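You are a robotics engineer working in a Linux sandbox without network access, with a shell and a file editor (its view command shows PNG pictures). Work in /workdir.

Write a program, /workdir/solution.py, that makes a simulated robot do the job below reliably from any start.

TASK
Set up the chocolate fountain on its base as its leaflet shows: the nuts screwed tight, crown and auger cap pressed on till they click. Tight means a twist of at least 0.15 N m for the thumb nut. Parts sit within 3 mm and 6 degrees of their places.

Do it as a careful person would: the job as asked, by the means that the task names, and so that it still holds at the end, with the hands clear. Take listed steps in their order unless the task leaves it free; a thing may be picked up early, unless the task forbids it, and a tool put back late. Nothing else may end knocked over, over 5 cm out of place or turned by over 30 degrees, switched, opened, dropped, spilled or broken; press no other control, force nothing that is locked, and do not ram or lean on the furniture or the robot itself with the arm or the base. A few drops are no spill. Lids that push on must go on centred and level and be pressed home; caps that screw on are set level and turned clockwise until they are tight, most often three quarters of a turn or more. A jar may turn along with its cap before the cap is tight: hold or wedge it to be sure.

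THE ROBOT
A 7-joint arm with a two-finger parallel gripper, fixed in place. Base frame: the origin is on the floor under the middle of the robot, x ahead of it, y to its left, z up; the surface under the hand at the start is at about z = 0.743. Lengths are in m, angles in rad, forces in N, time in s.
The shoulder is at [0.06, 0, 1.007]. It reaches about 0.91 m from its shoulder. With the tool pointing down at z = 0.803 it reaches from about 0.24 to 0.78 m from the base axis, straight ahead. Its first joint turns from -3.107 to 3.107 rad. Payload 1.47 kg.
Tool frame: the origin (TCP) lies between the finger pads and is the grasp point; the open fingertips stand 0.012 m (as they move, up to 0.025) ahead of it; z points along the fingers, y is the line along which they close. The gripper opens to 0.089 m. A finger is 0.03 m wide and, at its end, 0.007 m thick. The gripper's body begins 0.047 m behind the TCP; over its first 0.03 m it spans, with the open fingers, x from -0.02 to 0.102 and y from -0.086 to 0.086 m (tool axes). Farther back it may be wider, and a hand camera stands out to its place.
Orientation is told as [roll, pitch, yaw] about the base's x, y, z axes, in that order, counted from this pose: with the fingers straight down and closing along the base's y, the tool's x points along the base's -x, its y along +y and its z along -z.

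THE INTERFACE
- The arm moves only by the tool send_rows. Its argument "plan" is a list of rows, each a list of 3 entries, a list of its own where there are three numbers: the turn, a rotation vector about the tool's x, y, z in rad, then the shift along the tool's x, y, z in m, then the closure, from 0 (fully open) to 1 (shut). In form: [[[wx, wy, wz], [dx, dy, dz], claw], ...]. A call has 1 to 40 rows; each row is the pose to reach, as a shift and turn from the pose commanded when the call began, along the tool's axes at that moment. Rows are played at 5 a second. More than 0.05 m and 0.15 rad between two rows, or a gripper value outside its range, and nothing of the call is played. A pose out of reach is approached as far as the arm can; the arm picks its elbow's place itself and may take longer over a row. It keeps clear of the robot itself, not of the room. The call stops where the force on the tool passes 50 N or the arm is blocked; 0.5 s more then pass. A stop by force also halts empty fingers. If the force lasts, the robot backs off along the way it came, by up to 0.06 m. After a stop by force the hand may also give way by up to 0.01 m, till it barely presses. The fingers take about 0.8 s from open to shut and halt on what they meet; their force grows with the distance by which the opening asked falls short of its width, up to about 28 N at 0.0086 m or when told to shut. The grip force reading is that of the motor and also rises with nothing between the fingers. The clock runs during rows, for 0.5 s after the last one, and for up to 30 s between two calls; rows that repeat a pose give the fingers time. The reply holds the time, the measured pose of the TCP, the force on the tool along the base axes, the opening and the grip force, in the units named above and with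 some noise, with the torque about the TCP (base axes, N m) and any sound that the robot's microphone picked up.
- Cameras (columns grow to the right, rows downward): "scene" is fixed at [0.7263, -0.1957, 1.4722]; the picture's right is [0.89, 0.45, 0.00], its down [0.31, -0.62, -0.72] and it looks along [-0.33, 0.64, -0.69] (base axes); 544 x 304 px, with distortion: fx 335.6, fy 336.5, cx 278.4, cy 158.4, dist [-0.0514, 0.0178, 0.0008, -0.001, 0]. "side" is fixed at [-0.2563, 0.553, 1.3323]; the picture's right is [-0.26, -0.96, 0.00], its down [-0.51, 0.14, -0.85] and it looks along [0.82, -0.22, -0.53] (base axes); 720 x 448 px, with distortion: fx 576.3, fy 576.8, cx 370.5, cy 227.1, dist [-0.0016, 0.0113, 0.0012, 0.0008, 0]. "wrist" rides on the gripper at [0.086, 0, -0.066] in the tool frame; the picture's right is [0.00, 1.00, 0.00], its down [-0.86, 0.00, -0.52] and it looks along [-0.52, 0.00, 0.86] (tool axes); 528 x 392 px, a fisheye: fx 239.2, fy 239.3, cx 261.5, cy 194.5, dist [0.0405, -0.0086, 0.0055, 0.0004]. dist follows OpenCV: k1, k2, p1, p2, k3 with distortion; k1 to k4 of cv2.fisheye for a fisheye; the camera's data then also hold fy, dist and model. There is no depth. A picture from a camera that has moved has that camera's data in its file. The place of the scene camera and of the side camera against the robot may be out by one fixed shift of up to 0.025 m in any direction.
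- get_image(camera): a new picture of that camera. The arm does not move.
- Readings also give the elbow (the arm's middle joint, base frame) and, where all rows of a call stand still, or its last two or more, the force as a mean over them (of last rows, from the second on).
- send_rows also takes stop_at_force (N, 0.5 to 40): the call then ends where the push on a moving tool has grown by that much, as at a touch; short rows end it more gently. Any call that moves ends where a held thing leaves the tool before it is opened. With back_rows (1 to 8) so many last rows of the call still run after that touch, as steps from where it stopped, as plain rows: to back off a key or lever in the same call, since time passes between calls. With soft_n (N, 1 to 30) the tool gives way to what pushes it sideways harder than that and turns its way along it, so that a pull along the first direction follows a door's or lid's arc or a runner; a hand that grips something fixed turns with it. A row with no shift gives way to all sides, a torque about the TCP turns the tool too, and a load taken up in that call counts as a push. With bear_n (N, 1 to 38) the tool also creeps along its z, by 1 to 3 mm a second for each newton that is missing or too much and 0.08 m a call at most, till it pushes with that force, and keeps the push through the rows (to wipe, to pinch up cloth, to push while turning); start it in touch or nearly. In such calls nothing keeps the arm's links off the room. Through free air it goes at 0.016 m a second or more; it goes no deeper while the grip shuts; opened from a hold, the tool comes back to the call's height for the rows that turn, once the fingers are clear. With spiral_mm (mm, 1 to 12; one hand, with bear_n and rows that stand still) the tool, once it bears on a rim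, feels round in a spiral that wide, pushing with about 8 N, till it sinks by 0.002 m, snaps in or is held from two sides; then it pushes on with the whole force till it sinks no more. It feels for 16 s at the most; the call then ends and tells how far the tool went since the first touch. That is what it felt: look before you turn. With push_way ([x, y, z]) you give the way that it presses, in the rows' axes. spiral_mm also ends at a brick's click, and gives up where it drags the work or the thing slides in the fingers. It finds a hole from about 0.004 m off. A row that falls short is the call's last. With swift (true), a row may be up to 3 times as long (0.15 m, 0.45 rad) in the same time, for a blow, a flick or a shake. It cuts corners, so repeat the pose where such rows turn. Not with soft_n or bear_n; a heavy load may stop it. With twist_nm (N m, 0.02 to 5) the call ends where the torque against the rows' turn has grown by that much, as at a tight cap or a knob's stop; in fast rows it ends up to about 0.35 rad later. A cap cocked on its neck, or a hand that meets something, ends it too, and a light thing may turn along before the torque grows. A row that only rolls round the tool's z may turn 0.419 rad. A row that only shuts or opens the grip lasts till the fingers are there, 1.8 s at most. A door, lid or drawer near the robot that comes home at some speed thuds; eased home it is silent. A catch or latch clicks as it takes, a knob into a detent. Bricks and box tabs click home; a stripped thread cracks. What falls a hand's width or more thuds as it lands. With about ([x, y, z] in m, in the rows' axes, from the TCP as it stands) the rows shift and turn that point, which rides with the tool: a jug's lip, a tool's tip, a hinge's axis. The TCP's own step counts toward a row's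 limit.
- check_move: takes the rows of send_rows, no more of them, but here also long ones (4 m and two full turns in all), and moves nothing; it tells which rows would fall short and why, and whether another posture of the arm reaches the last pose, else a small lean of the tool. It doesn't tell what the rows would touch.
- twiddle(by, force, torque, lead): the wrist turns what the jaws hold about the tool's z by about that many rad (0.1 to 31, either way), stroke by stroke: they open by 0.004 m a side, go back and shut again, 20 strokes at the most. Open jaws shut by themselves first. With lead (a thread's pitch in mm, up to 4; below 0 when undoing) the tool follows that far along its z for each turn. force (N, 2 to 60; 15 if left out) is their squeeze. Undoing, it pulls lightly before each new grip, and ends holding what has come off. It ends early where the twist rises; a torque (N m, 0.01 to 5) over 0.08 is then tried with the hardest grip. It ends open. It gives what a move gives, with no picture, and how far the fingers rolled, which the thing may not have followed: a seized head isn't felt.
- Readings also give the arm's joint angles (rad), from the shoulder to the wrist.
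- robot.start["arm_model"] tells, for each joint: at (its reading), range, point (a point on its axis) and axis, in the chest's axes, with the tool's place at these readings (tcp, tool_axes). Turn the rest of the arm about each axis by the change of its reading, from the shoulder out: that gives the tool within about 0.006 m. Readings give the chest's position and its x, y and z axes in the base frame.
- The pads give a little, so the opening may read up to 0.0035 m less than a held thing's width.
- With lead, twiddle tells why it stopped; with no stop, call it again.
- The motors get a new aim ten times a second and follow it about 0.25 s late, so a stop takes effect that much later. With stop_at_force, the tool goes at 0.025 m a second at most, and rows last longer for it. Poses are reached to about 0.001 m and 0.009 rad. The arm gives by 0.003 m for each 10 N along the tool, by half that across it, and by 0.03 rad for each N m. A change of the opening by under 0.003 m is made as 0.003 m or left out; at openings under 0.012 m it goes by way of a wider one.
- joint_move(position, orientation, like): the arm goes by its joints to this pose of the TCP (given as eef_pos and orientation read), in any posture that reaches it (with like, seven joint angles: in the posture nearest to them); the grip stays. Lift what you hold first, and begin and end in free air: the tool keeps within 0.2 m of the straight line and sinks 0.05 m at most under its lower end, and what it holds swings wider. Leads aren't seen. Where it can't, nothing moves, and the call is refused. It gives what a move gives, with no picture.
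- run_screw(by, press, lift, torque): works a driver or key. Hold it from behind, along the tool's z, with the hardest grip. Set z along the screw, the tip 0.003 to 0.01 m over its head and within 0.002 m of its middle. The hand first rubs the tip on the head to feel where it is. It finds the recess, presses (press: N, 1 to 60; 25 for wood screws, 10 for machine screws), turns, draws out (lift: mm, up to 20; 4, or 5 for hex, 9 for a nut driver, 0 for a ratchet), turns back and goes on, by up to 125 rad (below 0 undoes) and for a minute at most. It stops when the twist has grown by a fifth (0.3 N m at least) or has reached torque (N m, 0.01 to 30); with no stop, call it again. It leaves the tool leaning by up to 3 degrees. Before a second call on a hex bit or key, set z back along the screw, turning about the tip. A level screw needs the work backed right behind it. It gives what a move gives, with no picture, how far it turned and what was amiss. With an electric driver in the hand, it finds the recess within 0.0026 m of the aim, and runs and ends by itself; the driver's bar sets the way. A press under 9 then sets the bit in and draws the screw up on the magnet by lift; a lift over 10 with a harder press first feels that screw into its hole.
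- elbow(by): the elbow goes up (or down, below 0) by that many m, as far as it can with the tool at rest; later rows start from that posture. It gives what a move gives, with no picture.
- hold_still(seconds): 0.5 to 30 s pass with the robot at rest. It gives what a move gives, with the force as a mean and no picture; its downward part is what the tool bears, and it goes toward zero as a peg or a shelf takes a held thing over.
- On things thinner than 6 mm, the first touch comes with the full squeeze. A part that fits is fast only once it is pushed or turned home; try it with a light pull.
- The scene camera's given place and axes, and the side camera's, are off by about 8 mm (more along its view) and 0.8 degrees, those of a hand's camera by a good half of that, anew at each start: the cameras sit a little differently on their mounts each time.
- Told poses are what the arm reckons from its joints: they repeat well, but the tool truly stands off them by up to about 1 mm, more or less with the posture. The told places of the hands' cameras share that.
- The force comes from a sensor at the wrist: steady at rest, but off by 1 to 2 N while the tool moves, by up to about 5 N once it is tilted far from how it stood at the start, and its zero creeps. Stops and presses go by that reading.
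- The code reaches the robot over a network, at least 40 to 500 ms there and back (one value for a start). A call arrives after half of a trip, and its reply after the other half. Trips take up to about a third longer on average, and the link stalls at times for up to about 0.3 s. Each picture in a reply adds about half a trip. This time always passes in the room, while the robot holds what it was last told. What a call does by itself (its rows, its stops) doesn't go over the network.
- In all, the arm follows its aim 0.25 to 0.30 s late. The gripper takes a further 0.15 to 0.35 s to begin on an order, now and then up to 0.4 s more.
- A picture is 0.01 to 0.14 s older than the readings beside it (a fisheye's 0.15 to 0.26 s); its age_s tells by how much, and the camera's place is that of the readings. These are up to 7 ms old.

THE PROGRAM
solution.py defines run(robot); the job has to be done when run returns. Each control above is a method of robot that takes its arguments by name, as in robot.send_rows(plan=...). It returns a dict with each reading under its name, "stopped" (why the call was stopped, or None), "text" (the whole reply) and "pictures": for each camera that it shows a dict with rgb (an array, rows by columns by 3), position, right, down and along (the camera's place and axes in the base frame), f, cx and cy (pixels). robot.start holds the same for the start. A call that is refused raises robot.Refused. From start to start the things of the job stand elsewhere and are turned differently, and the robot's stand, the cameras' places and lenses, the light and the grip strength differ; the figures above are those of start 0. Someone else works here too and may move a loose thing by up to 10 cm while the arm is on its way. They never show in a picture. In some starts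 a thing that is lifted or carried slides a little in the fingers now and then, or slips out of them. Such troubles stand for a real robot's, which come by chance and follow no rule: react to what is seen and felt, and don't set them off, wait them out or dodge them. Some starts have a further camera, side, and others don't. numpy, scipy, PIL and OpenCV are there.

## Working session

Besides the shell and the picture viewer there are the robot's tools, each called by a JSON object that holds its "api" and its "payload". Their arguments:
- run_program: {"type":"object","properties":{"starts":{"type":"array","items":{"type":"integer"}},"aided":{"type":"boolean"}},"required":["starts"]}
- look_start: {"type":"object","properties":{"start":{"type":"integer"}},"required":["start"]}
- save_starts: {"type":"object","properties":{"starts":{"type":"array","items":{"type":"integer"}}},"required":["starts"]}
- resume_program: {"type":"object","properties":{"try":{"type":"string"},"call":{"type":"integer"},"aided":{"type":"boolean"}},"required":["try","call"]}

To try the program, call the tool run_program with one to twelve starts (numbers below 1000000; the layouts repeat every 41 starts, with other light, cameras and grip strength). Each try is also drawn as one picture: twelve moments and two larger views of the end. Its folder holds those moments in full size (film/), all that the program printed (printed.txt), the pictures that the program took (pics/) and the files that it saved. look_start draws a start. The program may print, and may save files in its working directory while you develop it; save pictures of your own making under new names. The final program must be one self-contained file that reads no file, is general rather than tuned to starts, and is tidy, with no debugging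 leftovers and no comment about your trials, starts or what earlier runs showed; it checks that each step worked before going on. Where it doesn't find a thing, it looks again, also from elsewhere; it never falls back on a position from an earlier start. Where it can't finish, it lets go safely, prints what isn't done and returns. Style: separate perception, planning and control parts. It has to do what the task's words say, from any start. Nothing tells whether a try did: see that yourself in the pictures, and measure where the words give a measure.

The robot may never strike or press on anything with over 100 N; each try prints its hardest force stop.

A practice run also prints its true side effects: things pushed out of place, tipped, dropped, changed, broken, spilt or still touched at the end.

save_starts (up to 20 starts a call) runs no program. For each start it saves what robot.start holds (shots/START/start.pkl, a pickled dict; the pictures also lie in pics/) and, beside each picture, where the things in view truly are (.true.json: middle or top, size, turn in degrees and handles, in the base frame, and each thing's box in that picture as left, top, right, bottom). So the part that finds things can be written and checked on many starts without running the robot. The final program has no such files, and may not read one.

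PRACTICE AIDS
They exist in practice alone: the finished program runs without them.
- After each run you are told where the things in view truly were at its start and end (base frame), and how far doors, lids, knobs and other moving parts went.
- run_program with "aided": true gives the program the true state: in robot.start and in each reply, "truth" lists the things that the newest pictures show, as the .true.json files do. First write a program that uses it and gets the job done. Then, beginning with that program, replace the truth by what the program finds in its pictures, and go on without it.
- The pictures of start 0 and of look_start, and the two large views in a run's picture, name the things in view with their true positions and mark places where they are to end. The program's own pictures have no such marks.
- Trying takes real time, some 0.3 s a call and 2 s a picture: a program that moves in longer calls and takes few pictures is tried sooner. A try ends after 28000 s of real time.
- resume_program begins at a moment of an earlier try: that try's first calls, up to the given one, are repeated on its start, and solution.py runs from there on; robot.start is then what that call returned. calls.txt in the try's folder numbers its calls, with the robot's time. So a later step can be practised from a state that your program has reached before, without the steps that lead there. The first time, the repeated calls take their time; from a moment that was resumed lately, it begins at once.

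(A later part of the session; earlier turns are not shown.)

```bash
cd /workdir && cat dev/src/00_head.py dev/src/10_geometry.py dev/src/20_shapes.py
```

```text
"""Sets up the chocolate fountain on its base, in the order of its leaflet.

The order is: shaft seal, auger, tower, three thumb nuts, crumb screen, the four tiers from
the largest to the smallest, crown, auger cap.

The file has five parts: geometry and shapes, perception, planning, control, and the job.
Lengths are in m unless a table says mm, angles in rad, forces in N.
"""
import itertools

import cv2
import numpy as np
from scipy.ndimage import distance_transform_edt, gaussian_filter1d
from scipy.optimize import least_squares
from scipy.spatial.transform import Rotation
# ======================================================================================
# Geometry
# ======================================================================================

MM = 0.001
DEG = np.pi / 180
UP = np.array([0.0, 0.0, 1.0])
TABLE_Z = 0.743


class Trouble(Exception):
    """A step cannot go on as planned."""


def rotation(vector):
    return Rotation.from_rotvec(vector).as_matrix()


def rotation_vector(matrix):
    return Rotation.from_matrix(matrix).as_rotvec()


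def direction(heading):
    """The level unit vector (or vectors) with that heading."""
    heading = np.asarray(heading, float)
    return np.stack([np.cos(heading), np.sin(heading), 0 * heading], -1)


def heading_of(vector):
    return np.arctan2(vector[..., 1], vector[..., 0])


def wrap(angle, period=2 * np.pi):
    return (angle + period / 2) % period - period / 2


def norm(vectors):
    return np.linalg.norm(vectors, axis=-1)


def unit(vectors):
    return vectors / (norm(vectors)[..., None] + 1e-12)


def level(vector):
    return vector * [1.0, 1.0, 0.0]


def attitude(heading, lean=0.0):
    """Tool axes with the camera toward `heading`; with `lean` the fingers point that way too."""
    return rotation(heading * UP) @ np.diag([1.0, -1.0, -1.0]) @ rotation([0.0, lean, 0.0])


class Pose:
    """A place p and axes R. `a @ b` chains two poses, `a @ points` carries points out of a."""

    def __init__(self, p=(0.0, 0.0, 0.0), R=np.eye(3)):
        self.p = np.array(p, float)
        R = np.asarray(R, float)
        self.R = 1.5 * R - 0.5 * R @ R.T @ R  # keeps rounding errors from growing

    def __matmul__(self, other):
        if isinstance(other, Pose):
            return Pose(self.p + self.R @ other.p, self.R @ other.R)
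        return np.asarray(other, float) @ self.R.T + self.p

    def inverse(self):
        return Pose(-self.p @ self.R, self.R.T)

    def shifted(self, shift):
        return Pose(self.p + shift, self.R)

    def turned(self, vector, centre):
        """This pose after a turn by a rotation vector about a point."""
        turn = rotation(vector)
        return Pose(centre + turn @ (self.p - centre), turn @ self.R)

    def toward(self, goal, share):
        turn = rotation_vector(self.R.T @ goal.R)
        return Pose(self.p + share * (goal.p - self.p), self.R @ rotation(share * turn))

    def gap(self, other):
        """The distance and the angle to another pose."""
        return norm(other.p - self.p), norm(rotation_vector(self.R.T @ other.R))

    @property
    def axis(self):
        return self.R[:, 2]

    @property
    def tilt(self):
        return np.arccos(np.clip(self.R[2, 2], -1, 1))

    @property
    def yaw(self):
        return np.arctan2(self.R[1, 0] - self.R[0, 1], self.R[0, 0] + self.R[1, 1])


def upright(p, yaw=0.0):
    return Pose(p, rotation(yaw * UP))


def spun(pose, yaws):
    """A pose turned about its own axis by each angle."""
    return [pose @ upright([0, 0, 0], yaw) for yaw in yaws]


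def line(start, goal, step=0.04, turn=0.12):
    """Poses on the straight way from start (left out) to goal."""
    distance, angle = start.gap(goal)
    count = int(np.ceil(max(distance / step, angle / turn, 1)))
    return [start.toward(goal, k / count) for k in range(1, count + 1)]


# ======================================================================================
# Shapes of the parts and of the hand
# ======================================================================================


def stroke(corners, spacing=2 * MM):
    """Points and directions along a chain of straight edges."""
    points, tangents = [], []
    for a, b in itertools.pairwise(np.asarray(corners, float)):
        count = max(1, round(norm(b - a) / spacing))
        points.append(a + np.outer((np.arange(count) + 0.5) / count, b - a))
        tangents.append(np.tile(unit(b - a), (count, 1)))
    return np.concatenate(points), np.concatenate(tangents)


def circle(radius, height, centre=np.zeros(3)):
    """Points and directions along a level circle."""
    angles = np.linspace(0, 2 * np.pi, int(np.clip(4.5 * radius / MM, 16, 120)), endpoint=False)
    return centre + radius * direction(angles) + height * UP, direction(angles + np.pi / 2)


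def joined(edges):
    return tuple(np.concatenate(column) for column in zip(*edges))


def tube(inner, outer, bottom, top):
    return [(inner, bottom), (outer, bottom), (outer, top), (inner, top)]


class Turned:
    """A body of revolution. The outline runs outward, up and back in, as (radius, height) in mm."""

    def __init__(self, outline, rings=(), at=(0, 0, 0), sides=True):
        self.outline = MM * np.array(outline, float)
        self.at = MM * np.array(at, float)
        self.rings = [circle(MM * radius, MM * height, self.at) for radius, height in rings]
        self.sides = sides
        self.start = self.outline
        self.run = np.roll(self.outline, -1, 0) - self.outline

    def edges(self, eye):
        """The rings, and the lines where the sides turn away from an eye."""
        eye = eye - self.at
        edges = list(self.rings)
        for (radius, height), (widening, rise) in zip(self.start, self.run):
            if not self.sides or rise < 3 * MM or radius == 0:
                continue
            cosine = (radius + widening / rise * (eye[2] - height)) / (np.hypot(*eye[:2]) + 1e-9)
            if abs(cosine) < 0.95:
                for way in direction(heading_of(eye) + np.arccos(cosine) * np.array([-1, 1])):
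                    foot = self.at + radius * way + height * UP
                    edges.append(stroke([foot, foot + widening * way + rise * UP]))
        return edges

    def hides(self, eye, points):
        """Which points lie behind this body, seen from the eye."""
        eye, rays = eye - self.at, (points - eye)[:, None]
        (radius, height), (widening, rise) = self.start.T, self.run.T
        rise = np.where(rise == 0, 1e-5, rise)
        slope = widening / rise
        at_eye, growth = radius + slope * (eye[2] - height), slope * rays[..., 2]
        a = rays[..., 0] ** 2 + rays[..., 1] ** 2 - growth ** 2
        b = rays[..., 0] * eye[0] + rays[..., 1] * eye[1] - at_eye * growth
        c = eye[0] ** 2 + eye[1] ** 2 - at_eye ** 2
        root = np.sqrt(np.maximum(b * b - a * c, 0))
        hidden = np.zeros(len(points), bool)
        for sign in (-1, 1):
            t = (sign * root - b) / (a + 1e-15)
            share = (eye[2] + t * rays[..., 2] - height) / rise
            hidden |= ((root > 0) & (t > 0) & ((1 - t) * norm(rays) > 1.5 * MM)
                       & (share > 0) & (share < 1)).any(1)
        return hidden


class Flight:
    """The auger's screw blade. Its upper end points along x."""

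    RADIUS, PITCH, BOTTOM, TOP = 13 * MM, 16 * MM, 17 * MM, 145 * MM

    def __init__(self):
        self.at = np.zeros(3)
        self.outline = np.array(tube(0, self.RADIUS, 0, self.TOP))
        angles = -np.arange(0, 2 * np.pi * (self.TOP - self.BOTTOM) / self.PITCH, 0.25)
        rim = self.RADIUS * direction(angles) + np.outer(self.TOP + angles / (2 * np.pi) * self.PITCH, UP)
        self.lines = [stroke(rim, 1), stroke([rim[0], rim[0] - [7 * MM, 0, 0]], 0.5 * MM)]

    def edges(self, eye):
        return self.lines

    def hides(self, eye, points):
        way = unit(eye - points)
        reach = 2 * self.RADIUS / np.maximum(norm(level(way)), 0.2)
        nearest = np.maximum(-(level(points) * way).sum(1) / (norm(level(way)) ** 2 + 1e-6) - reach / 2, 2 * MM)
        path = points[:, None] + (nearest[:, None] + np.outer(reach, np.linspace(0, 1, 16)))[..., None] * way[:, None]
        inside = (norm(level(path)) < self.RADIUS - 0.3 * MM) & (path[..., 2] < self.TOP) & (path[..., 2] > self.BOTTOM)
        sheet = np.floor((path[..., 2] - self.TOP) / self.PITCH - np.unwrap(heading_of(path)) / (2 * np.pi))
        return ((np.diff(sheet) != 0) & inside[:, 1:] & inside[:, :-1]).any(1)


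class Shape:
    """A part: turned bodies, further edges and a coloured face, about its upright axis."""

    MARGIN = 60  # mm round the part for which its distance is tabled

    def __init__(self, name, bodies, lines=(), period=0.0, marks=(), colour=None, skirt=()):
        self.name, self.bodies, self.lines = name, bodies, list(lines)
        self.period = period  # the turn after which it looks the same; 0 if it is round
        self.marks = MM * np.array(marks)  # circles to search for: edges, or of the part's colour
        self.colour = colour
        outlines = [body.outline for body in bodies if not body.at.any()]
        outlines += [MM * np.array(skirt, float)] if skirt else []
        corners = np.concatenate(outlines)
        self.radius, self.top, self.bottom = *corners.max(0), corners[:, 1].min()
        self._table = self._distances(outlines)

    def _distances(self, outlines):
        size = np.array([self.top - self.bottom, self.radius]) / MM + self.MARGIN
        solid = np.zeros(size.astype(int), np.uint8)
        for outline in outlines:
            cv2.fillPoly(solid, [np.round((outline - [0, self.bottom]) / MM).astype(np.int32)], 1)
        solid = np.maximum.accumulate(solid[::-1])[::-1]
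        return MM * (distance_transform_edt(solid == 0) - distance_transform_edt(solid))

    def distance(self, points):
        """How far points are from the part and all that is under it."""
        rows = np.round((points[..., 2] - self.bottom) / MM).astype(int)
        columns = np.round(np.hypot(points[..., 0], points[..., 1]) / MM).astype(int)
        return self._table[np.clip(rows, 0, len(self._table) - 1),
                           np.minimum(columns, self._table.shape[1] - 1)]

    def edges(self, eye, telling=False):
        """The edges as seen from an eye; with `telling`, only those that show how it is turned."""
        bodies = [body for body in self.bodies if not telling or body.at.any() or isinstance(body, Flight)]
        return joined(self.lines + [edge for body in bodies for edge in body.edges(eye)])

    def hides(self, eye, points):
        return np.any([body.hides(eye, points) for body in self.bodies], 0)


STUD_CIRCLE = 49.7
STUD_HEADINGS = np.array([0, 120, 240]) * DEG


def base_shape():
    """Its origin is the middle of the bowl's floor; x points to a stud."""
    bowl = Turned([(0, -72), (66, -72), (66, -3), (73, -3), (93.5, 19.5), (90.5, 21.5), (70.8, 0), (0, 0)],
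                  [(70.8, 0), (90.5, 21.5), (93.5, 19.5)], sides=False)
    studs = [Turned(tube(0, 2.75, 0, 17.5), [(2.75, 0), (2.75, 17.5)], STUD_CIRCLE * way)
             for way in direction(STUD_HEADINGS)]
    shaft = Turned(tube(0, 5, 0, 10), [(5, 0), (5, 10)])
    square = Turned(tube(0, 4, 10, 24), sides=False)
    return Shape("base", [bowl, shaft, square] + studs, period=120 * DEG, marks=[(70.8, 0), (93.5, 19.5)])


def auger_shape():
    core = Turned([(0, 0), (9, 0), (9, 16), (5, 16), (5, 146), (3, 146), (3, 161), (2, 162), (0, 162)],
                  [(9, 0), (5, 146), (3, 161)])
    return Shape("auger", [core, Flight()], period=360 * DEG, marks=[(8, 138), (6, 75)], colour="white")


def tower_shape():
    """x points along one of its feet."""
    heights, radii = [12, 50, 78, 106, 134, 157], [26.1, 23.8, 21.6, 19.4, 17.1]
    wall = [(radius, heights[k + end]) for k, radius in enumerate(radii) for end in (0, 1)]
    ledges = [(radius - 0.3, height) for radius, height in wall[1:-1:2]]
    body = Turned([(14.2, 12)] + wall + [(16.2, 158), (14.2, 158)], [wall[0], (16.2, 158), (14.2, 158)] + ledges)
    lines = []
    for heading in STUD_HEADINGS:
        turn = rotation(heading * UP)
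        for side in (-1, 1):
            foot = [(38, 8.5 * side, 3.5), (55, 8.5 * side, 3.5), (59, 5 * side, 3.5), (59, 0, 3.5)]
            lines.append(stroke(MM * np.array(foot) @ turn.T, 1.3 * MM))
        lines.append(circle(3.3 * MM, 3.5 * MM, STUD_CIRCLE * MM * turn[:, 0]))
    return Shape("tower", [body], lines, 120 * DEG, marks=[(14.2, 158), (16.5, 158), (19.2, 134)],
                 skirt=[(0, 0), (60, 0), (60, 4), (38, 4), (28, 20), (0, 20)])


def tier_shape(name, bore, collar, rim):
    """The skirt mirrors what is round it, so only the collar's edges are relied on."""
    skirt = [(rim - 1.5, 0), (rim, 1), ((2 * rim + collar) / 3, 9.5), (collar, 17)]
    rings = [(collar, 17), (collar, 27), (bore, 27), (bore, 15.4)]
    return Shape(name, [Turned(skirt + rings[1:], rings)], marks=rings[1:3])


BASE = base_shape()
SEAL = Shape("shaft seal", [Turned(tube(5.2, 11, 0, 10), [(11, 0), (11, 10), (5.2, 10), (5.2, 0)])],
             marks=[(8, 10)], colour="red")
AUGER = auger_shape()
TOWER = tower_shape()
NUT = Shape("thumb nut", [Turned([(3.1, 0), (7.5, 0), (7.5, 6), (10.6, 6), (10.6, 16), (3.1, 16)],
                                 [(7.5, 0), (10.6, 6), (10.4, 16), (3.1, 16)])],
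            marks=[(7, 16)], colour="dark")
SCREEN = Shape("crumb screen", [Turned(tube(66.5, 69.5, 0, 24), tube(66.5, 69.5, 0, 24))],
               marks=[(66.5, 24), (69.5, 24)])
TIERS = [tier_shape("largest tier", 24.3, 27.7, 61), tier_shape("large tier", 22.1, 25.4, 52),
         tier_shape("small tier", 19.9, 23.2, 43), tier_shape("smallest tier", 17.7, 21, 35)]
CROWN = Shape("crown", [Turned([(17.5, 0), (21, 0), (21, 8), (28, 20), (28, 22), (25.2, 22), (17.6, 11), (9.9, 11),
                                (9.9, 8), (17.5, 8)], [(28, 22), (25.2, 22), (17.6, 11), (9.9, 11)], sides=False)],
              marks=[(28, 22), (9.9, 11)])
CAP = Shape("auger cap", [Turned([(0, 0), (12.9, 0), (12.9, 25.5), (11, 28), (0, 28)], [(12.9, 0), (12.9, 25.5)])],
            marks=[(8, 27)], colour="white")

FULL_OPENING = 0.0888
PAD_HALF_WIDTH = 15 * MM


def tip_reach(width):
    """How far the fingertips stand ahead of the TCP at an opening."""
    swing = 0.035465 - (FULL_OPENING - width) / 2
    return np.sqrt(0.055 ** 2 - swing ** 2) - 0.029939


def hand_boxes(width):
    """The hand as boxes in the tool frame: (lowest corner, highest corner) of each."""
    pad, tip = width / 2 / MM, tip_reach(width) / MM
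    knuckle = 57 + 0.66 * pad
    finger = [((-16, pad, tip - 40), (16, pad + 7, tip)),
              ((-9, pad + 7, tip - 40), (9, pad + 14, tip - 10)),
              ((-20, pad, tip - 56), (20, pad + 24, tip - 34)),
              ((-20, max(pad - 22, 0), -60), (20, pad + 32, tip - 48)),
              ((-12, pad, -75), (12, knuckle, -38))]
    other = [((x0, -y1, z0), (x1, -y0, z1)) for (x0, y0, z0), (x1, y1, z1) in finger]
    body = [((-24, -52, -80), (24, 52, -46)), ((-31, -52, -120), (31, 52, -80)),
            ((-38, -52, -190), (38, 52, -120)), ((-57, -16, -120), (-31, 16, -82))]
    camera = [((78, -14, -101), (112, 14, -66)), ((55, -10, -118), (85, 10, -88)),
              ((31, -10, -130), (58, 10, -105))]
    return MM * np.array(finger + other + body + camera, float)
```

```bash
cd /workdir && cat dev/src/30_views.py dev/src/31_fit.py dev/src/32_search.py
```

```text
# ======================================================================================
# Perception
# ======================================================================================

CAMERA_PITCH = np.arcsin(0.51693)
CAMERA_MOUNT = Pose([0.0864, 0.0, -0.0669],
                    [[0, -np.cos(CAMERA_PITCH), -np.sin(CAMERA_PITCH)],
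                     [1, 0, 0],
                     [0, -np.sin(CAMERA_PITCH), np.cos(CAMERA_PITCH)]])
MAT_SIZE = np.array([0.59, 0.38])
MAT_THICKNESS = 6 * MM


def nudged(pose, change):
    """A pose after a small shift and turn, six numbers along its own axes."""
    return pose @ Pose(change[:3], rotation(change[3:6]))


def sample(image, pixels, how=cv2.INTER_LINEAR):
    """The image's values at pixel places given in an array of any shape."""
    flat = pixels.reshape(-1, 2).astype(np.float32)
    grid = np.resize(flat, (len(flat) // 1024 + 1, 1024, 2))
    values = cv2.remap(image, grid[..., 0], grid[..., 1], how)
    return values.reshape(1024 * len(grid), -1)[:len(flat)].reshape(pixels.shape[:-1] + image.shape[2:])


class Picture:
    """A picture with its camera's lens and place."""

    def __init__(self, data):
        self.rgb = np.ascontiguousarray(data["rgb"])
        self.focus = np.array([data["f"], data.get("fy", data["f"])])
        self.centre = np.array([data["cx"], data["cy"]])
        self.fisheye = data.get("model") == "fisheye"
        bend = np.array(data.get("dist", np.zeros(4)), float)
        self.bend = bend[:4] if self.fisheye else np.r_[bend[:2], 0, 0]
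        self.camera = Pose(data["position"], np.c_[data["right"], data["down"], data["along"]])

    def pixels(self, points, camera=None):
        camera = camera or self.camera
        q = (points - camera.p) @ camera.R
        off_axis = np.hypot(q[..., 0], q[..., 1]) + 1e-12
        if self.fisheye:
            t = np.arctan2(off_axis, q[..., 2])
        else:
            t = np.minimum(off_axis / np.maximum(q[..., 2], 1e-6), 3.0)
        t2, k = t * t, self.bend
        bent = t * (1 + t2 * (k[0] + t2 * (k[1] + t2 * (k[2] + t2 * k[3]))))
        return q[..., :2] * (bent / off_axis)[..., None] * self.focus + self.centre


def is_blue(colours):
    red, green, blue = np.moveaxis(colours + 1.0, -1, 0)
    return (blue > 1.2 * red) & (green > 1.12 * red) & (blue < 1.5 * green) & (blue > 30)


def find_mat(pictures):
    """The pose of the blue mat, x along its length: the rectangle that covers most blue."""
    cell, half = 0.005, 240
    steps = cell * np.arange(-half, half + 1)
    x, y = np.meshgrid(steps, steps)
    ground = np.stack([x, y, np.full_like(x, TABLE_Z)], -1)
    votes = np.zeros(x.shape, np.float32)
    for picture in pictures:
        smooth = cv2.GaussianBlur(picture.rgb, (0, 0), 1)
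        votes += is_blue(sample(smooth, picture.pixels(ground)))
    votes = np.minimum(votes, 2) ** 2
    box = tuple(int(size) for size in MAT_SIZE / cell // 2 * 2 + 1)
    best = (0.0, None)
    for degrees in range(180):
        turn = cv2.getRotationMatrix2D((half, half), degrees, 1)
        cover = cv2.blur(cv2.warpAffine(votes, turn, votes.shape), box)
        row, column = np.unravel_index(cover.argmax(), cover.shape)
        if cover[row, column] > best[0]:
            axes = upright([0, 0, TABLE_Z], degrees * DEG)
            best = (cover[row, column], axes @ Pose([steps[column], steps[row], 0]))
    if best[0] < 0.3:
        raise Trouble("the mat with the parts is not in sight")
    return best[1]


class Thing:
    """A part in the room."""

    def __init__(self, shape, pose):
        self.shape, self.pose = shape, pose
        self.share = 0.0  # how much of its outline was found when it was last looked for

    def hides(self, eye, points):
        inverse = self.pose.inverse()
        return self.shape.hides(inverse @ eye, inverse @ points)

    def edges(self, eye, telling=False):
        points, tangents = self.shape.edges(self.pose.inverse() @ eye, telling)
        return self.pose @ points, tangents @ self.pose.R.T


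def carry(things, pose):
    """Moves things as one, so that the first gets to a pose."""
    change = pose @ things[0].pose.inverse()
    for thing in things:
        thing.pose = change @ thing.pose


class View(Picture):
    """A picture of the hand's camera, with the hand's pose and opening."""

    GAMMA = 1.5
    STEP = 0.25  # pixels between the samples across an edge

    def __init__(self, data, tool, width, mount):
        super().__init__(data)
        self.tool, self.width = tool, width
        self.camera = tool @ mount
        self.light = (self.rgb.astype(np.float32) / 255) ** self.GAMMA

    def framed(self, pixels, border=5):
        size = np.array(self.rgb.shape[1::-1])
        return ((pixels > border) & (pixels < size - border)).all(-1) & (norm(pixels - self.centre) < 255)

    def behind_hand(self, points, margin=1 * MM):
        inverse = self.tool.inverse()
        eye = inverse @ self.camera.p
        rays = (inverse @ points - eye)[:, None, None] + 1e-12
        boxes = hand_boxes(self.width)[:-3] + margin * np.array([[-1], [1]])
        crossings = (boxes - eye) / rays
        entry, leave = crossings.min(2).max(2), crossings.max(2).min(2)
        return ((entry < leave) & (entry < 1) & (leave > 0)).any(1)

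    def sees(self, points, things):
        seen = self.framed(self.pixels(points)) & ~self.behind_hand(points)
        eye = self.camera.p
        for thing in things:
            shape = thing.shape
            middle = thing.pose @ ((shape.top + shape.bottom) / 2 * UP)
            size = np.hypot(shape.radius, (shape.top - shape.bottom) / 2)
            near = np.flatnonzero(seen & (norm(np.cross(unit(points - eye), middle - eye)) < size))
            if len(near):
                seen[near] = ~thing.hides(eye, points[near])
        return seen

    def edge_strength(self, pixels, normals, reach, brightening=False):
        """Along each normal: how strong an edge lies at each offset, from 0 to 1."""
        offsets = np.arange(-reach, reach + self.STEP / 2, self.STEP)
        across = pixels[:, None] + offsets[:, None] * normals[:, None]
        along = 1.2 * np.c_[-normals[:, 1], normals[:, 0]][:, None]
        left, middle, right = (sample(self.light, across + side * along, cv2.INTER_CUBIC) for side in (-1, 0, 1))
        mean, blur = (left + middle + right) / 3, 0.6 / self.STEP
        slopes = gaussian_filter1d(mean, blur, axis=1, order=1) / self.STEP
        slope = slopes.sum(2) / np.sqrt(3) if brightening else norm(slopes)
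        skew = norm(gaussian_filter1d(right - left, blur, axis=1)) / 2.4
        grey_levels = (slope - 0.7 * skew) * 100 / np.cbrt(np.abs(mean).mean(2) + 0.003)
        peaks = np.zeros(slope.shape, bool)
        peaks[:, 2:-2] = (slope[:, 2:-2] > slope[:, 1:-3]) & (slope[:, 2:-2] >= slope[:, 3:-1])
        return np.where(peaks, np.tanh(np.clip(grey_levels - 1, 0, None) / 6), 0)


class Trace:
    """Edges of a model in a view. `locate(x, points)` gives their pixels for the unknowns x."""

    def __init__(self, view, locate, points, tangents, brighter=None, weight=1.0):
        self.view, self.locate, self.points, self.tangents = view, locate, points, tangents
        self.brighter = brighter  # where given, the way in which the picture gets brighter
        self.weight = weight

    def linearised(self, x, spread):
        """The pixels, their normals, and how far they move along those for each unknown."""
        pixels = self.locate(x, self.points)
        tangents = unit(self.locate(x, self.points + 1e-4 * self.tangents) - pixels)
        normals = np.c_[tangents[:, 1], -tangents[:, 0]]
        if self.brighter is not None:
            way = self.locate(x, self.points + 1e-4 * self.brighter) - pixels
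            normals *= np.sign((way * normals).sum(1))[:, None]
        moves = [((self.locate(x + 0.01 * step, self.points) - pixels) * normals).sum(1) / 0.01
                 for step in np.diag(spread)]
        return pixels, normals, np.transpose(moves)


def align(traces_at, spread, rounds=3, tries=3000, start=None):
    """The unknowns that put a model's edges on the pictures' edges, and the share that then fit.

    The unknowns are expected within `spread` of zero. Many guesses are scored against edges
    looked up along the model's normals; the best are drawn to the nearest edges.
    """
    spread = np.array(spread, float) + 1e-9
    x = np.zeros(len(spread)) if start is None else np.array(start, float)
    random = np.random.default_rng(0)
    share = 0.0
    for scale in 0.35 ** np.arange(rounds):
        traces = [trace for trace in traces_at(x) if len(trace.points)]
        if sum(len(trace.points) for trace in traces) < 12:
            return x, 0.0
        linear = [trace.linearised(x, spread) for trace in traces]
        moves = np.concatenate([part[2] for part in linear]).astype(np.float32)
        reach = int(np.clip(2.2 * scale * np.percentile(norm(moves), 90) + 3, 4, 30))
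        strength = np.concatenate([trace.view.edge_strength(pixels, normals, reach, trace.brighter is not None)
                                   for trace, (pixels, normals, _) in zip(traces, linear)])
        weights = np.concatenate([np.full(len(trace.points), trace.weight) for trace in traces])
        guesses = scale * random.standard_normal((int(tries * scale) + 1, len(x))).astype(np.float32)
        guesses[0] = 0
        step, share = _best_step(strength * weights[:, None], moves, guesses, x / spread)
        x = x + step * spread
        share /= weights.sum()
    return x, share


def _best_step(strength, moves, guesses, offset):
    count, length = strength.shape
    places = View.STEP * (np.arange(length) - length // 2)
    evidence = 0.3  # neighbouring points of an edge do not count as independent

    def look_up(table, steps, points=np.arange(count)):
        columns = np.rint(steps @ moves[points].T / View.STEP).astype(int) + length // 2
        return table[points, np.clip(columns, 0, length - 1)]

    def merit(gain, steps, points=np.arange(count)):
        fitting = look_up(np.minimum(gain, strength.max()), steps, points).mean(1) * count
        return evidence * fitting - 0.5 * ((steps + offset) ** 2).sum(1), fitting

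    steps = guesses
    for blur, kept in ((1.4, 24), (0.9, 8), (0.6, 3)):
        kernel = np.exp(-0.5 * ((places[:, None] - places) / blur) ** 2)
        gain = strength @ kernel
        target = (strength * places) @ kernel / (gain + 1e-9)
        some = np.arange(0, count, 1 + count // 500)
        steps = steps[np.argsort(-merit(gain, steps, some)[0])[:kept]]
        for _ in range(8):
            pull = evidence / blur ** 2 * look_up(np.minimum(gain, strength.max()), steps)
            normal = (pull[:, None] * moves.T) @ moves + np.eye(len(offset))
            steps = np.linalg.solve(normal, ((pull * look_up(target, steps)) @ moves - offset)[..., None])[..., 0]
    merits, fitting = merit(gain, steps)
    return steps[merits.argmax()], fitting[merits.argmax()]


def fit(things, views, others, spread, frame=None, telling=False, **options):
    """Moves things as one onto their edges in the views; gives the share of edges that fit.

    `spread` is how far they may shift along and turn about the axes of `frame`.
    """
    frame = frame or Pose(things[0].pose.p)
    carried = [frame.inverse() @ thing.pose for thing in things]

    def place(x):
        for thing, pose in zip(things, carried):
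            thing.pose = nudged(frame, x) @ pose

    def traces_at(x):
        place(x)
        inverse = nudged(frame, x).inverse()
        for view in views:
            points, tangents = joined([thing.edges(view.camera.p, telling) for thing in things
                                       if thing.shape.period or not telling])
            seen = view.sees(points, things + others)
            yield Trace(view, lambda x, points, view=view: view.pixels(nudged(frame, x) @ points),
                        inverse @ points[seen], tangents[seen] @ inverse.R.T)

    x, share = align(traces_at, spread, **options)
    place(x)
    return share


def finger_edges(width):
    """Edges of the dark fingers against the room: points, directions, and the way outward."""
    pad, tip = width / 2 / MM + 0.05, tip_reach(width) / MM
    edges = []
    for side in (-1, 1):
        lines = [((16.23, pad + 6.79, tip - 4), (16.23, pad + 6.79, tip - 12), (1, 1, 0)),
                 ((15, pad + 3.2, tip - 1.7), (15, pad + 5.5, tip - 1.7), (1, 0, 1))]
        if width > 0.03:
            lines += [((-10, pad, tip - 1.62), (10, pad, tip - 1.62), (0, -1, 1)),
                      ((-14.66, pad, tip - 6), (-14.66, pad, tip - 34), (-1, -1, 0))]
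        for a, b, outward in lines:
            points, tangents = stroke(MM * np.array([a, b]) * [1, side, 1], 0.9 * MM)
            edges.append((points, tangents, np.tile(np.multiply(outward, [1, side, 1]), (len(points), 1))))
    return joined(edges)


def calibrate(views, mount, spread, things=(), others=()):
    """The camera's true place on the hand: from the fingers, and from things seen from many sides."""
    poses = [thing.pose for thing in things]
    palm = stroke(MM * np.array([(20.83, -16, -46.06), (20.83, 16, -46.06)]))

    def traces_at(x):
        for view in views:
            def on_hand(x, points, view=view):
                return view.pixels(points, nudged(mount, x))

            view.camera = view.tool @ nudged(mount, x)
            yield Trace(view, on_hand, *finger_edges(view.width), weight=2 / len(views))
            yield Trace(view, on_hand, *palm, weight=2 / len(views))
        for k, (thing, pose) in enumerate(zip(things, poses)):
            thing.pose = pose.shifted(x[6 + 3 * k:9 + 3 * k])
            for view in views:
                def in_room(x, points, view=view, k=k):
                    return view.pixels(points + x[6 + 3 * k:9 + 3 * k], view.tool @ nudged(mount, x))

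                points, tangents = thing.edges(view.camera.p)
                seen = view.sees(points, list(things) + list(others))
                yield Trace(view, in_room, points[seen] - x[6 + 3 * k:9 + 3 * k], tangents[seen])

    x, share = align(traces_at, list(spread) + [1.5 * MM, 1.5 * MM, 0.7 * MM] * len(things),
                     tries=300 if things else 20000)
    for view in views:
        view.camera = view.tool @ nudged(mount, x)
    for k, (thing, pose) in enumerate(zip(things, poses)):
        thing.pose = pose.shifted(x[6 + 3 * k:9 + 3 * k])
    return nudged(mount, x), share


def has_colour(colour, relative):
    """Which colours, told as multiples of the mat's, are a part's red, dark or white."""
    red, green, blue = np.moveaxis(relative, -1, 0)
    if colour == "red":
        return (red > 2.3 * green) & (green > 0.15) & (green < 1.2) & (red > 0.9)
    grey = (red > 1.12 * green) & (red < 1.7 * green) & (blue > 0.72 * green)
    return grey & ((green < 0.9) if colour == "dark" else (green > 1.2))


def colour_of_mat(mat, views):
    spots = mat @ np.array([(x, y, 0) for x in np.linspace(-0.25, 0.25, 30) for y in np.linspace(-0.16, 0.16, 20)])
    colours = np.concatenate([sample(view.rgb, view.pixels(spots[view.sees(spots, [])])) for view in views])
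    return np.median(colours[is_blue(colours)], 0)


class TopView:
    """Views laid onto level planes. What truly lies in a plane is at one place in all of them."""

    CELL = 1.25 * MM

    def __init__(self, views, frame, size, mat_colour):
        x, y = np.meshgrid(*(np.arange(-length / 2, length / 2, self.CELL) for length in size))
        self.ground = frame @ np.stack([x, y, 0 * x], -1)
        self.views, self.mat_colour = views, mat_colour
        self.layers = {}

    def _layer(self, height):
        if height not in self.layers:
            plane = self.ground + height * UP
            self.layers[height] = []
            for view in self.views:
                coarse = plane[::6, ::6]
                seen = view.sees(coarse.reshape(-1, 3), []).reshape(coarse.shape[:2])
                sight = view.camera.p - coarse
                weight = seen * np.clip(sight[..., 2], 0, None) ** 2 / np.maximum(norm(sight), 0.2) ** 4
                weight = cv2.resize(weight.astype(np.float32), plane.shape[1::-1])
                self.layers[height].append((sample(view.rgb, view.pixels(plane)), weight))
        return self.layers[height]

    def _blend(self, height, measure):
        layer = self._layer(height)
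        return sum(measure(image) * weight for image, weight in layer) / (sum(weight for _, weight in layer) + 1)

    @staticmethod
    def _edge_ways(image):
        """Edge directions as complex numbers of twice the angle, so that opposite ways agree."""
        image = image.astype(np.float32)
        gradient = cv2.Sobel(image, -1, 1, 0) + 1j * cv2.Sobel(image, -1, 0, 1)
        doubled = (gradient ** 2).mean(2)
        return doubled / (np.abs(doubled) + 40 ** 2)

    def _ring_score(self, radius, height):
        reach = int(radius / self.CELL) + 4
        offsets = np.arange(-reach, reach + 1) + 1j * np.arange(-reach, reach + 1)[:, None]
        band = np.exp(-(np.abs(offsets) - radius / self.CELL) ** 2)
        kernel = band * np.exp(2j * np.angle(offsets)) / band.sum()
        ways = self._blend(height, self._edge_ways)
        return sum(cv2.filter2D(part(ways).astype(np.float32), -1, part(kernel), borderType=cv2.BORDER_CONSTANT)
                   for part in (np.real, np.imag))

    def _spot_score(self, colour, radius, height):
        share = self._blend(height, lambda image: has_colour(colour, image / self.mat_colour)).astype(np.float32)
        inner, outer = (cv2.GaussianBlur(share, (0, 0), scale * radius / self.CELL) for scale in (0.7, 2.5))
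        return inner - outer

    def candidates(self, shape, taken, count):
        """The likeliest places of a part, away from the things already found."""
        heights = shape.marks[:, 1] - shape.bottom
        score = np.mean([self._spot_score(shape.colour, radius, height) if shape.colour
                         else self._ring_score(radius, height)
                         for radius, height in zip(shape.marks[:, 0], heights)], 0)
        for thing in taken:
            score[norm(level(self.ground - thing.pose.p)) < footprint(thing.shape) + 0.5 * footprint(shape)] = -1
        for _ in range(count):
            place = self.ground.reshape(-1, 3)[score.argmax()]
            if score.max() < 0.08:
                return
            yield place - shape.bottom * UP, score.max()
            score[norm(self.ground - place) < 12 * MM] = -1


def footprint(shape):
    """The radius within which no other part can stand."""
    return {BASE: 0.066, TOWER: 0.026}.get(shape, 0.9 * shape.radius)


def colour_share(thing, views, others, mat_colour):
    """How much of a part's marked face shows its colour."""
    points = thing.pose @ np.concatenate([circle(*mark)[0] for mark in thing.shape.marks])
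    hits = [has_colour(thing.shape.colour, sample(view.rgb, view.pixels(points[view.sees(points, others)])) / mat_colour)
            for view in views]
    return np.concatenate(hits + [[False]]).mean()


def fit_among(thing, poses, views, others, spread):
    """Fits a thing from each of several first guesses, and keeps the best."""
    middle = (thing.shape.top + thing.shape.bottom) / 2 * UP
    results = []
    for pose in poses:
        thing.pose = pose
        share = fit([thing], views, others, spread, Pose(pose @ middle), rounds=1, tries=300) if len(poses) > 1 else 1
        results.append((share, thing.pose))
    thing.pose = max(results, key=lambda result: result[0])[1]
    return fit([thing], views, others, spread, Pose(thing.pose @ middle))


def nearest_views(views, point, count=4):
    seeing = [view for view in views if view.sees(point[None], [])[0]]
    return sorted(seeing, key=lambda view: norm(view.camera.p - point))[:count]


def fit_turn(things, views, others, reach=np.pi, handicap=0.0):
    """Finds how parts that are not round are turned about the first one's axis.

    They are looked for within `reach` either way. Any turn away has to beat the handicap.
    """
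    start, shape = things[0].pose, things[0].shape
    step = 18 * DEG if shape is AUGER else 5 * DEG
    count = round(min(reach, shape.period / 2) / step)
    results = []
    for k in range(-count, count + 1):
        carry(things, start @ upright([0, 0, 0], k * step))
        share = fit(things, views, others, [0.3 * MM, 0.3 * MM, 0, 0, 0, step / 3], things[0].pose,
                    telling=True, rounds=1, tries=100)
        results.append((share - handicap * bool(k), things[0].pose))
    carry(things, max(results, key=lambda result: result[0])[1])


def settle(thing, views, others):
    """Fits a part that stands on the table, starting from its rough place."""
    shape = thing.shape
    lean = 8 * DEG if shape in (SEAL, NUT) else 3 * DEG if shape is CAP else 0 if shape in (BASE, AUGER) else 1 * DEG
    lift = 0.5 * MM if shape in (BASE, AUGER) else 1.2 * MM
    share = fit_among(thing, [thing.pose], views, others, [2.5 * MM, 2.5 * MM, lift, lean, lean, 0])
    if shape.period and share > 0.2:
        fit_turn([thing], views, others)
        share = fit_among(thing, [thing.pose], views, others, [1 * MM, 1 * MM, lift, lean, lean, 2 * MM / shape.radius])
    return share


def detect(wanted, views, top_view, known):
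    """Finds the wanted shapes (a list, with repeats) among the known things. Best fits go first."""
    found = []
    for group in ([BASE], [TOWER], [SCREEN], TIERS + [CROWN], [AUGER], [CAP, SEAL, NUT]):
        options = []
        for shape in (shape for shape in group if shape in wanted):
            for place, _ in top_view.candidates(shape, known + found, 3 + len(group) // 2 + wanted.count(shape)):
                thing = Thing(shape, Pose(place))
                near = nearest_views(views, place + shape.top * UP)
                share = settle(thing, near, known + found)
                if shape.colour:
                    share *= min(1, colour_share(thing, near, known + found, top_view.mat_colour) / 0.6)
                options.append((share, thing))
        for share, thing in sorted(options, key=lambda option: -option[0]):
            free = all(norm(level(thing.pose.p - other.pose.p)) > 0.8 * (footprint(thing.shape) + footprint(other.shape))
                       for other in found)
            if share > 0.3 and free and sum(other.shape is thing.shape for other in found) < wanted.count(thing.shape):
                thing.share = share
                found.append(thing)
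    return found
```

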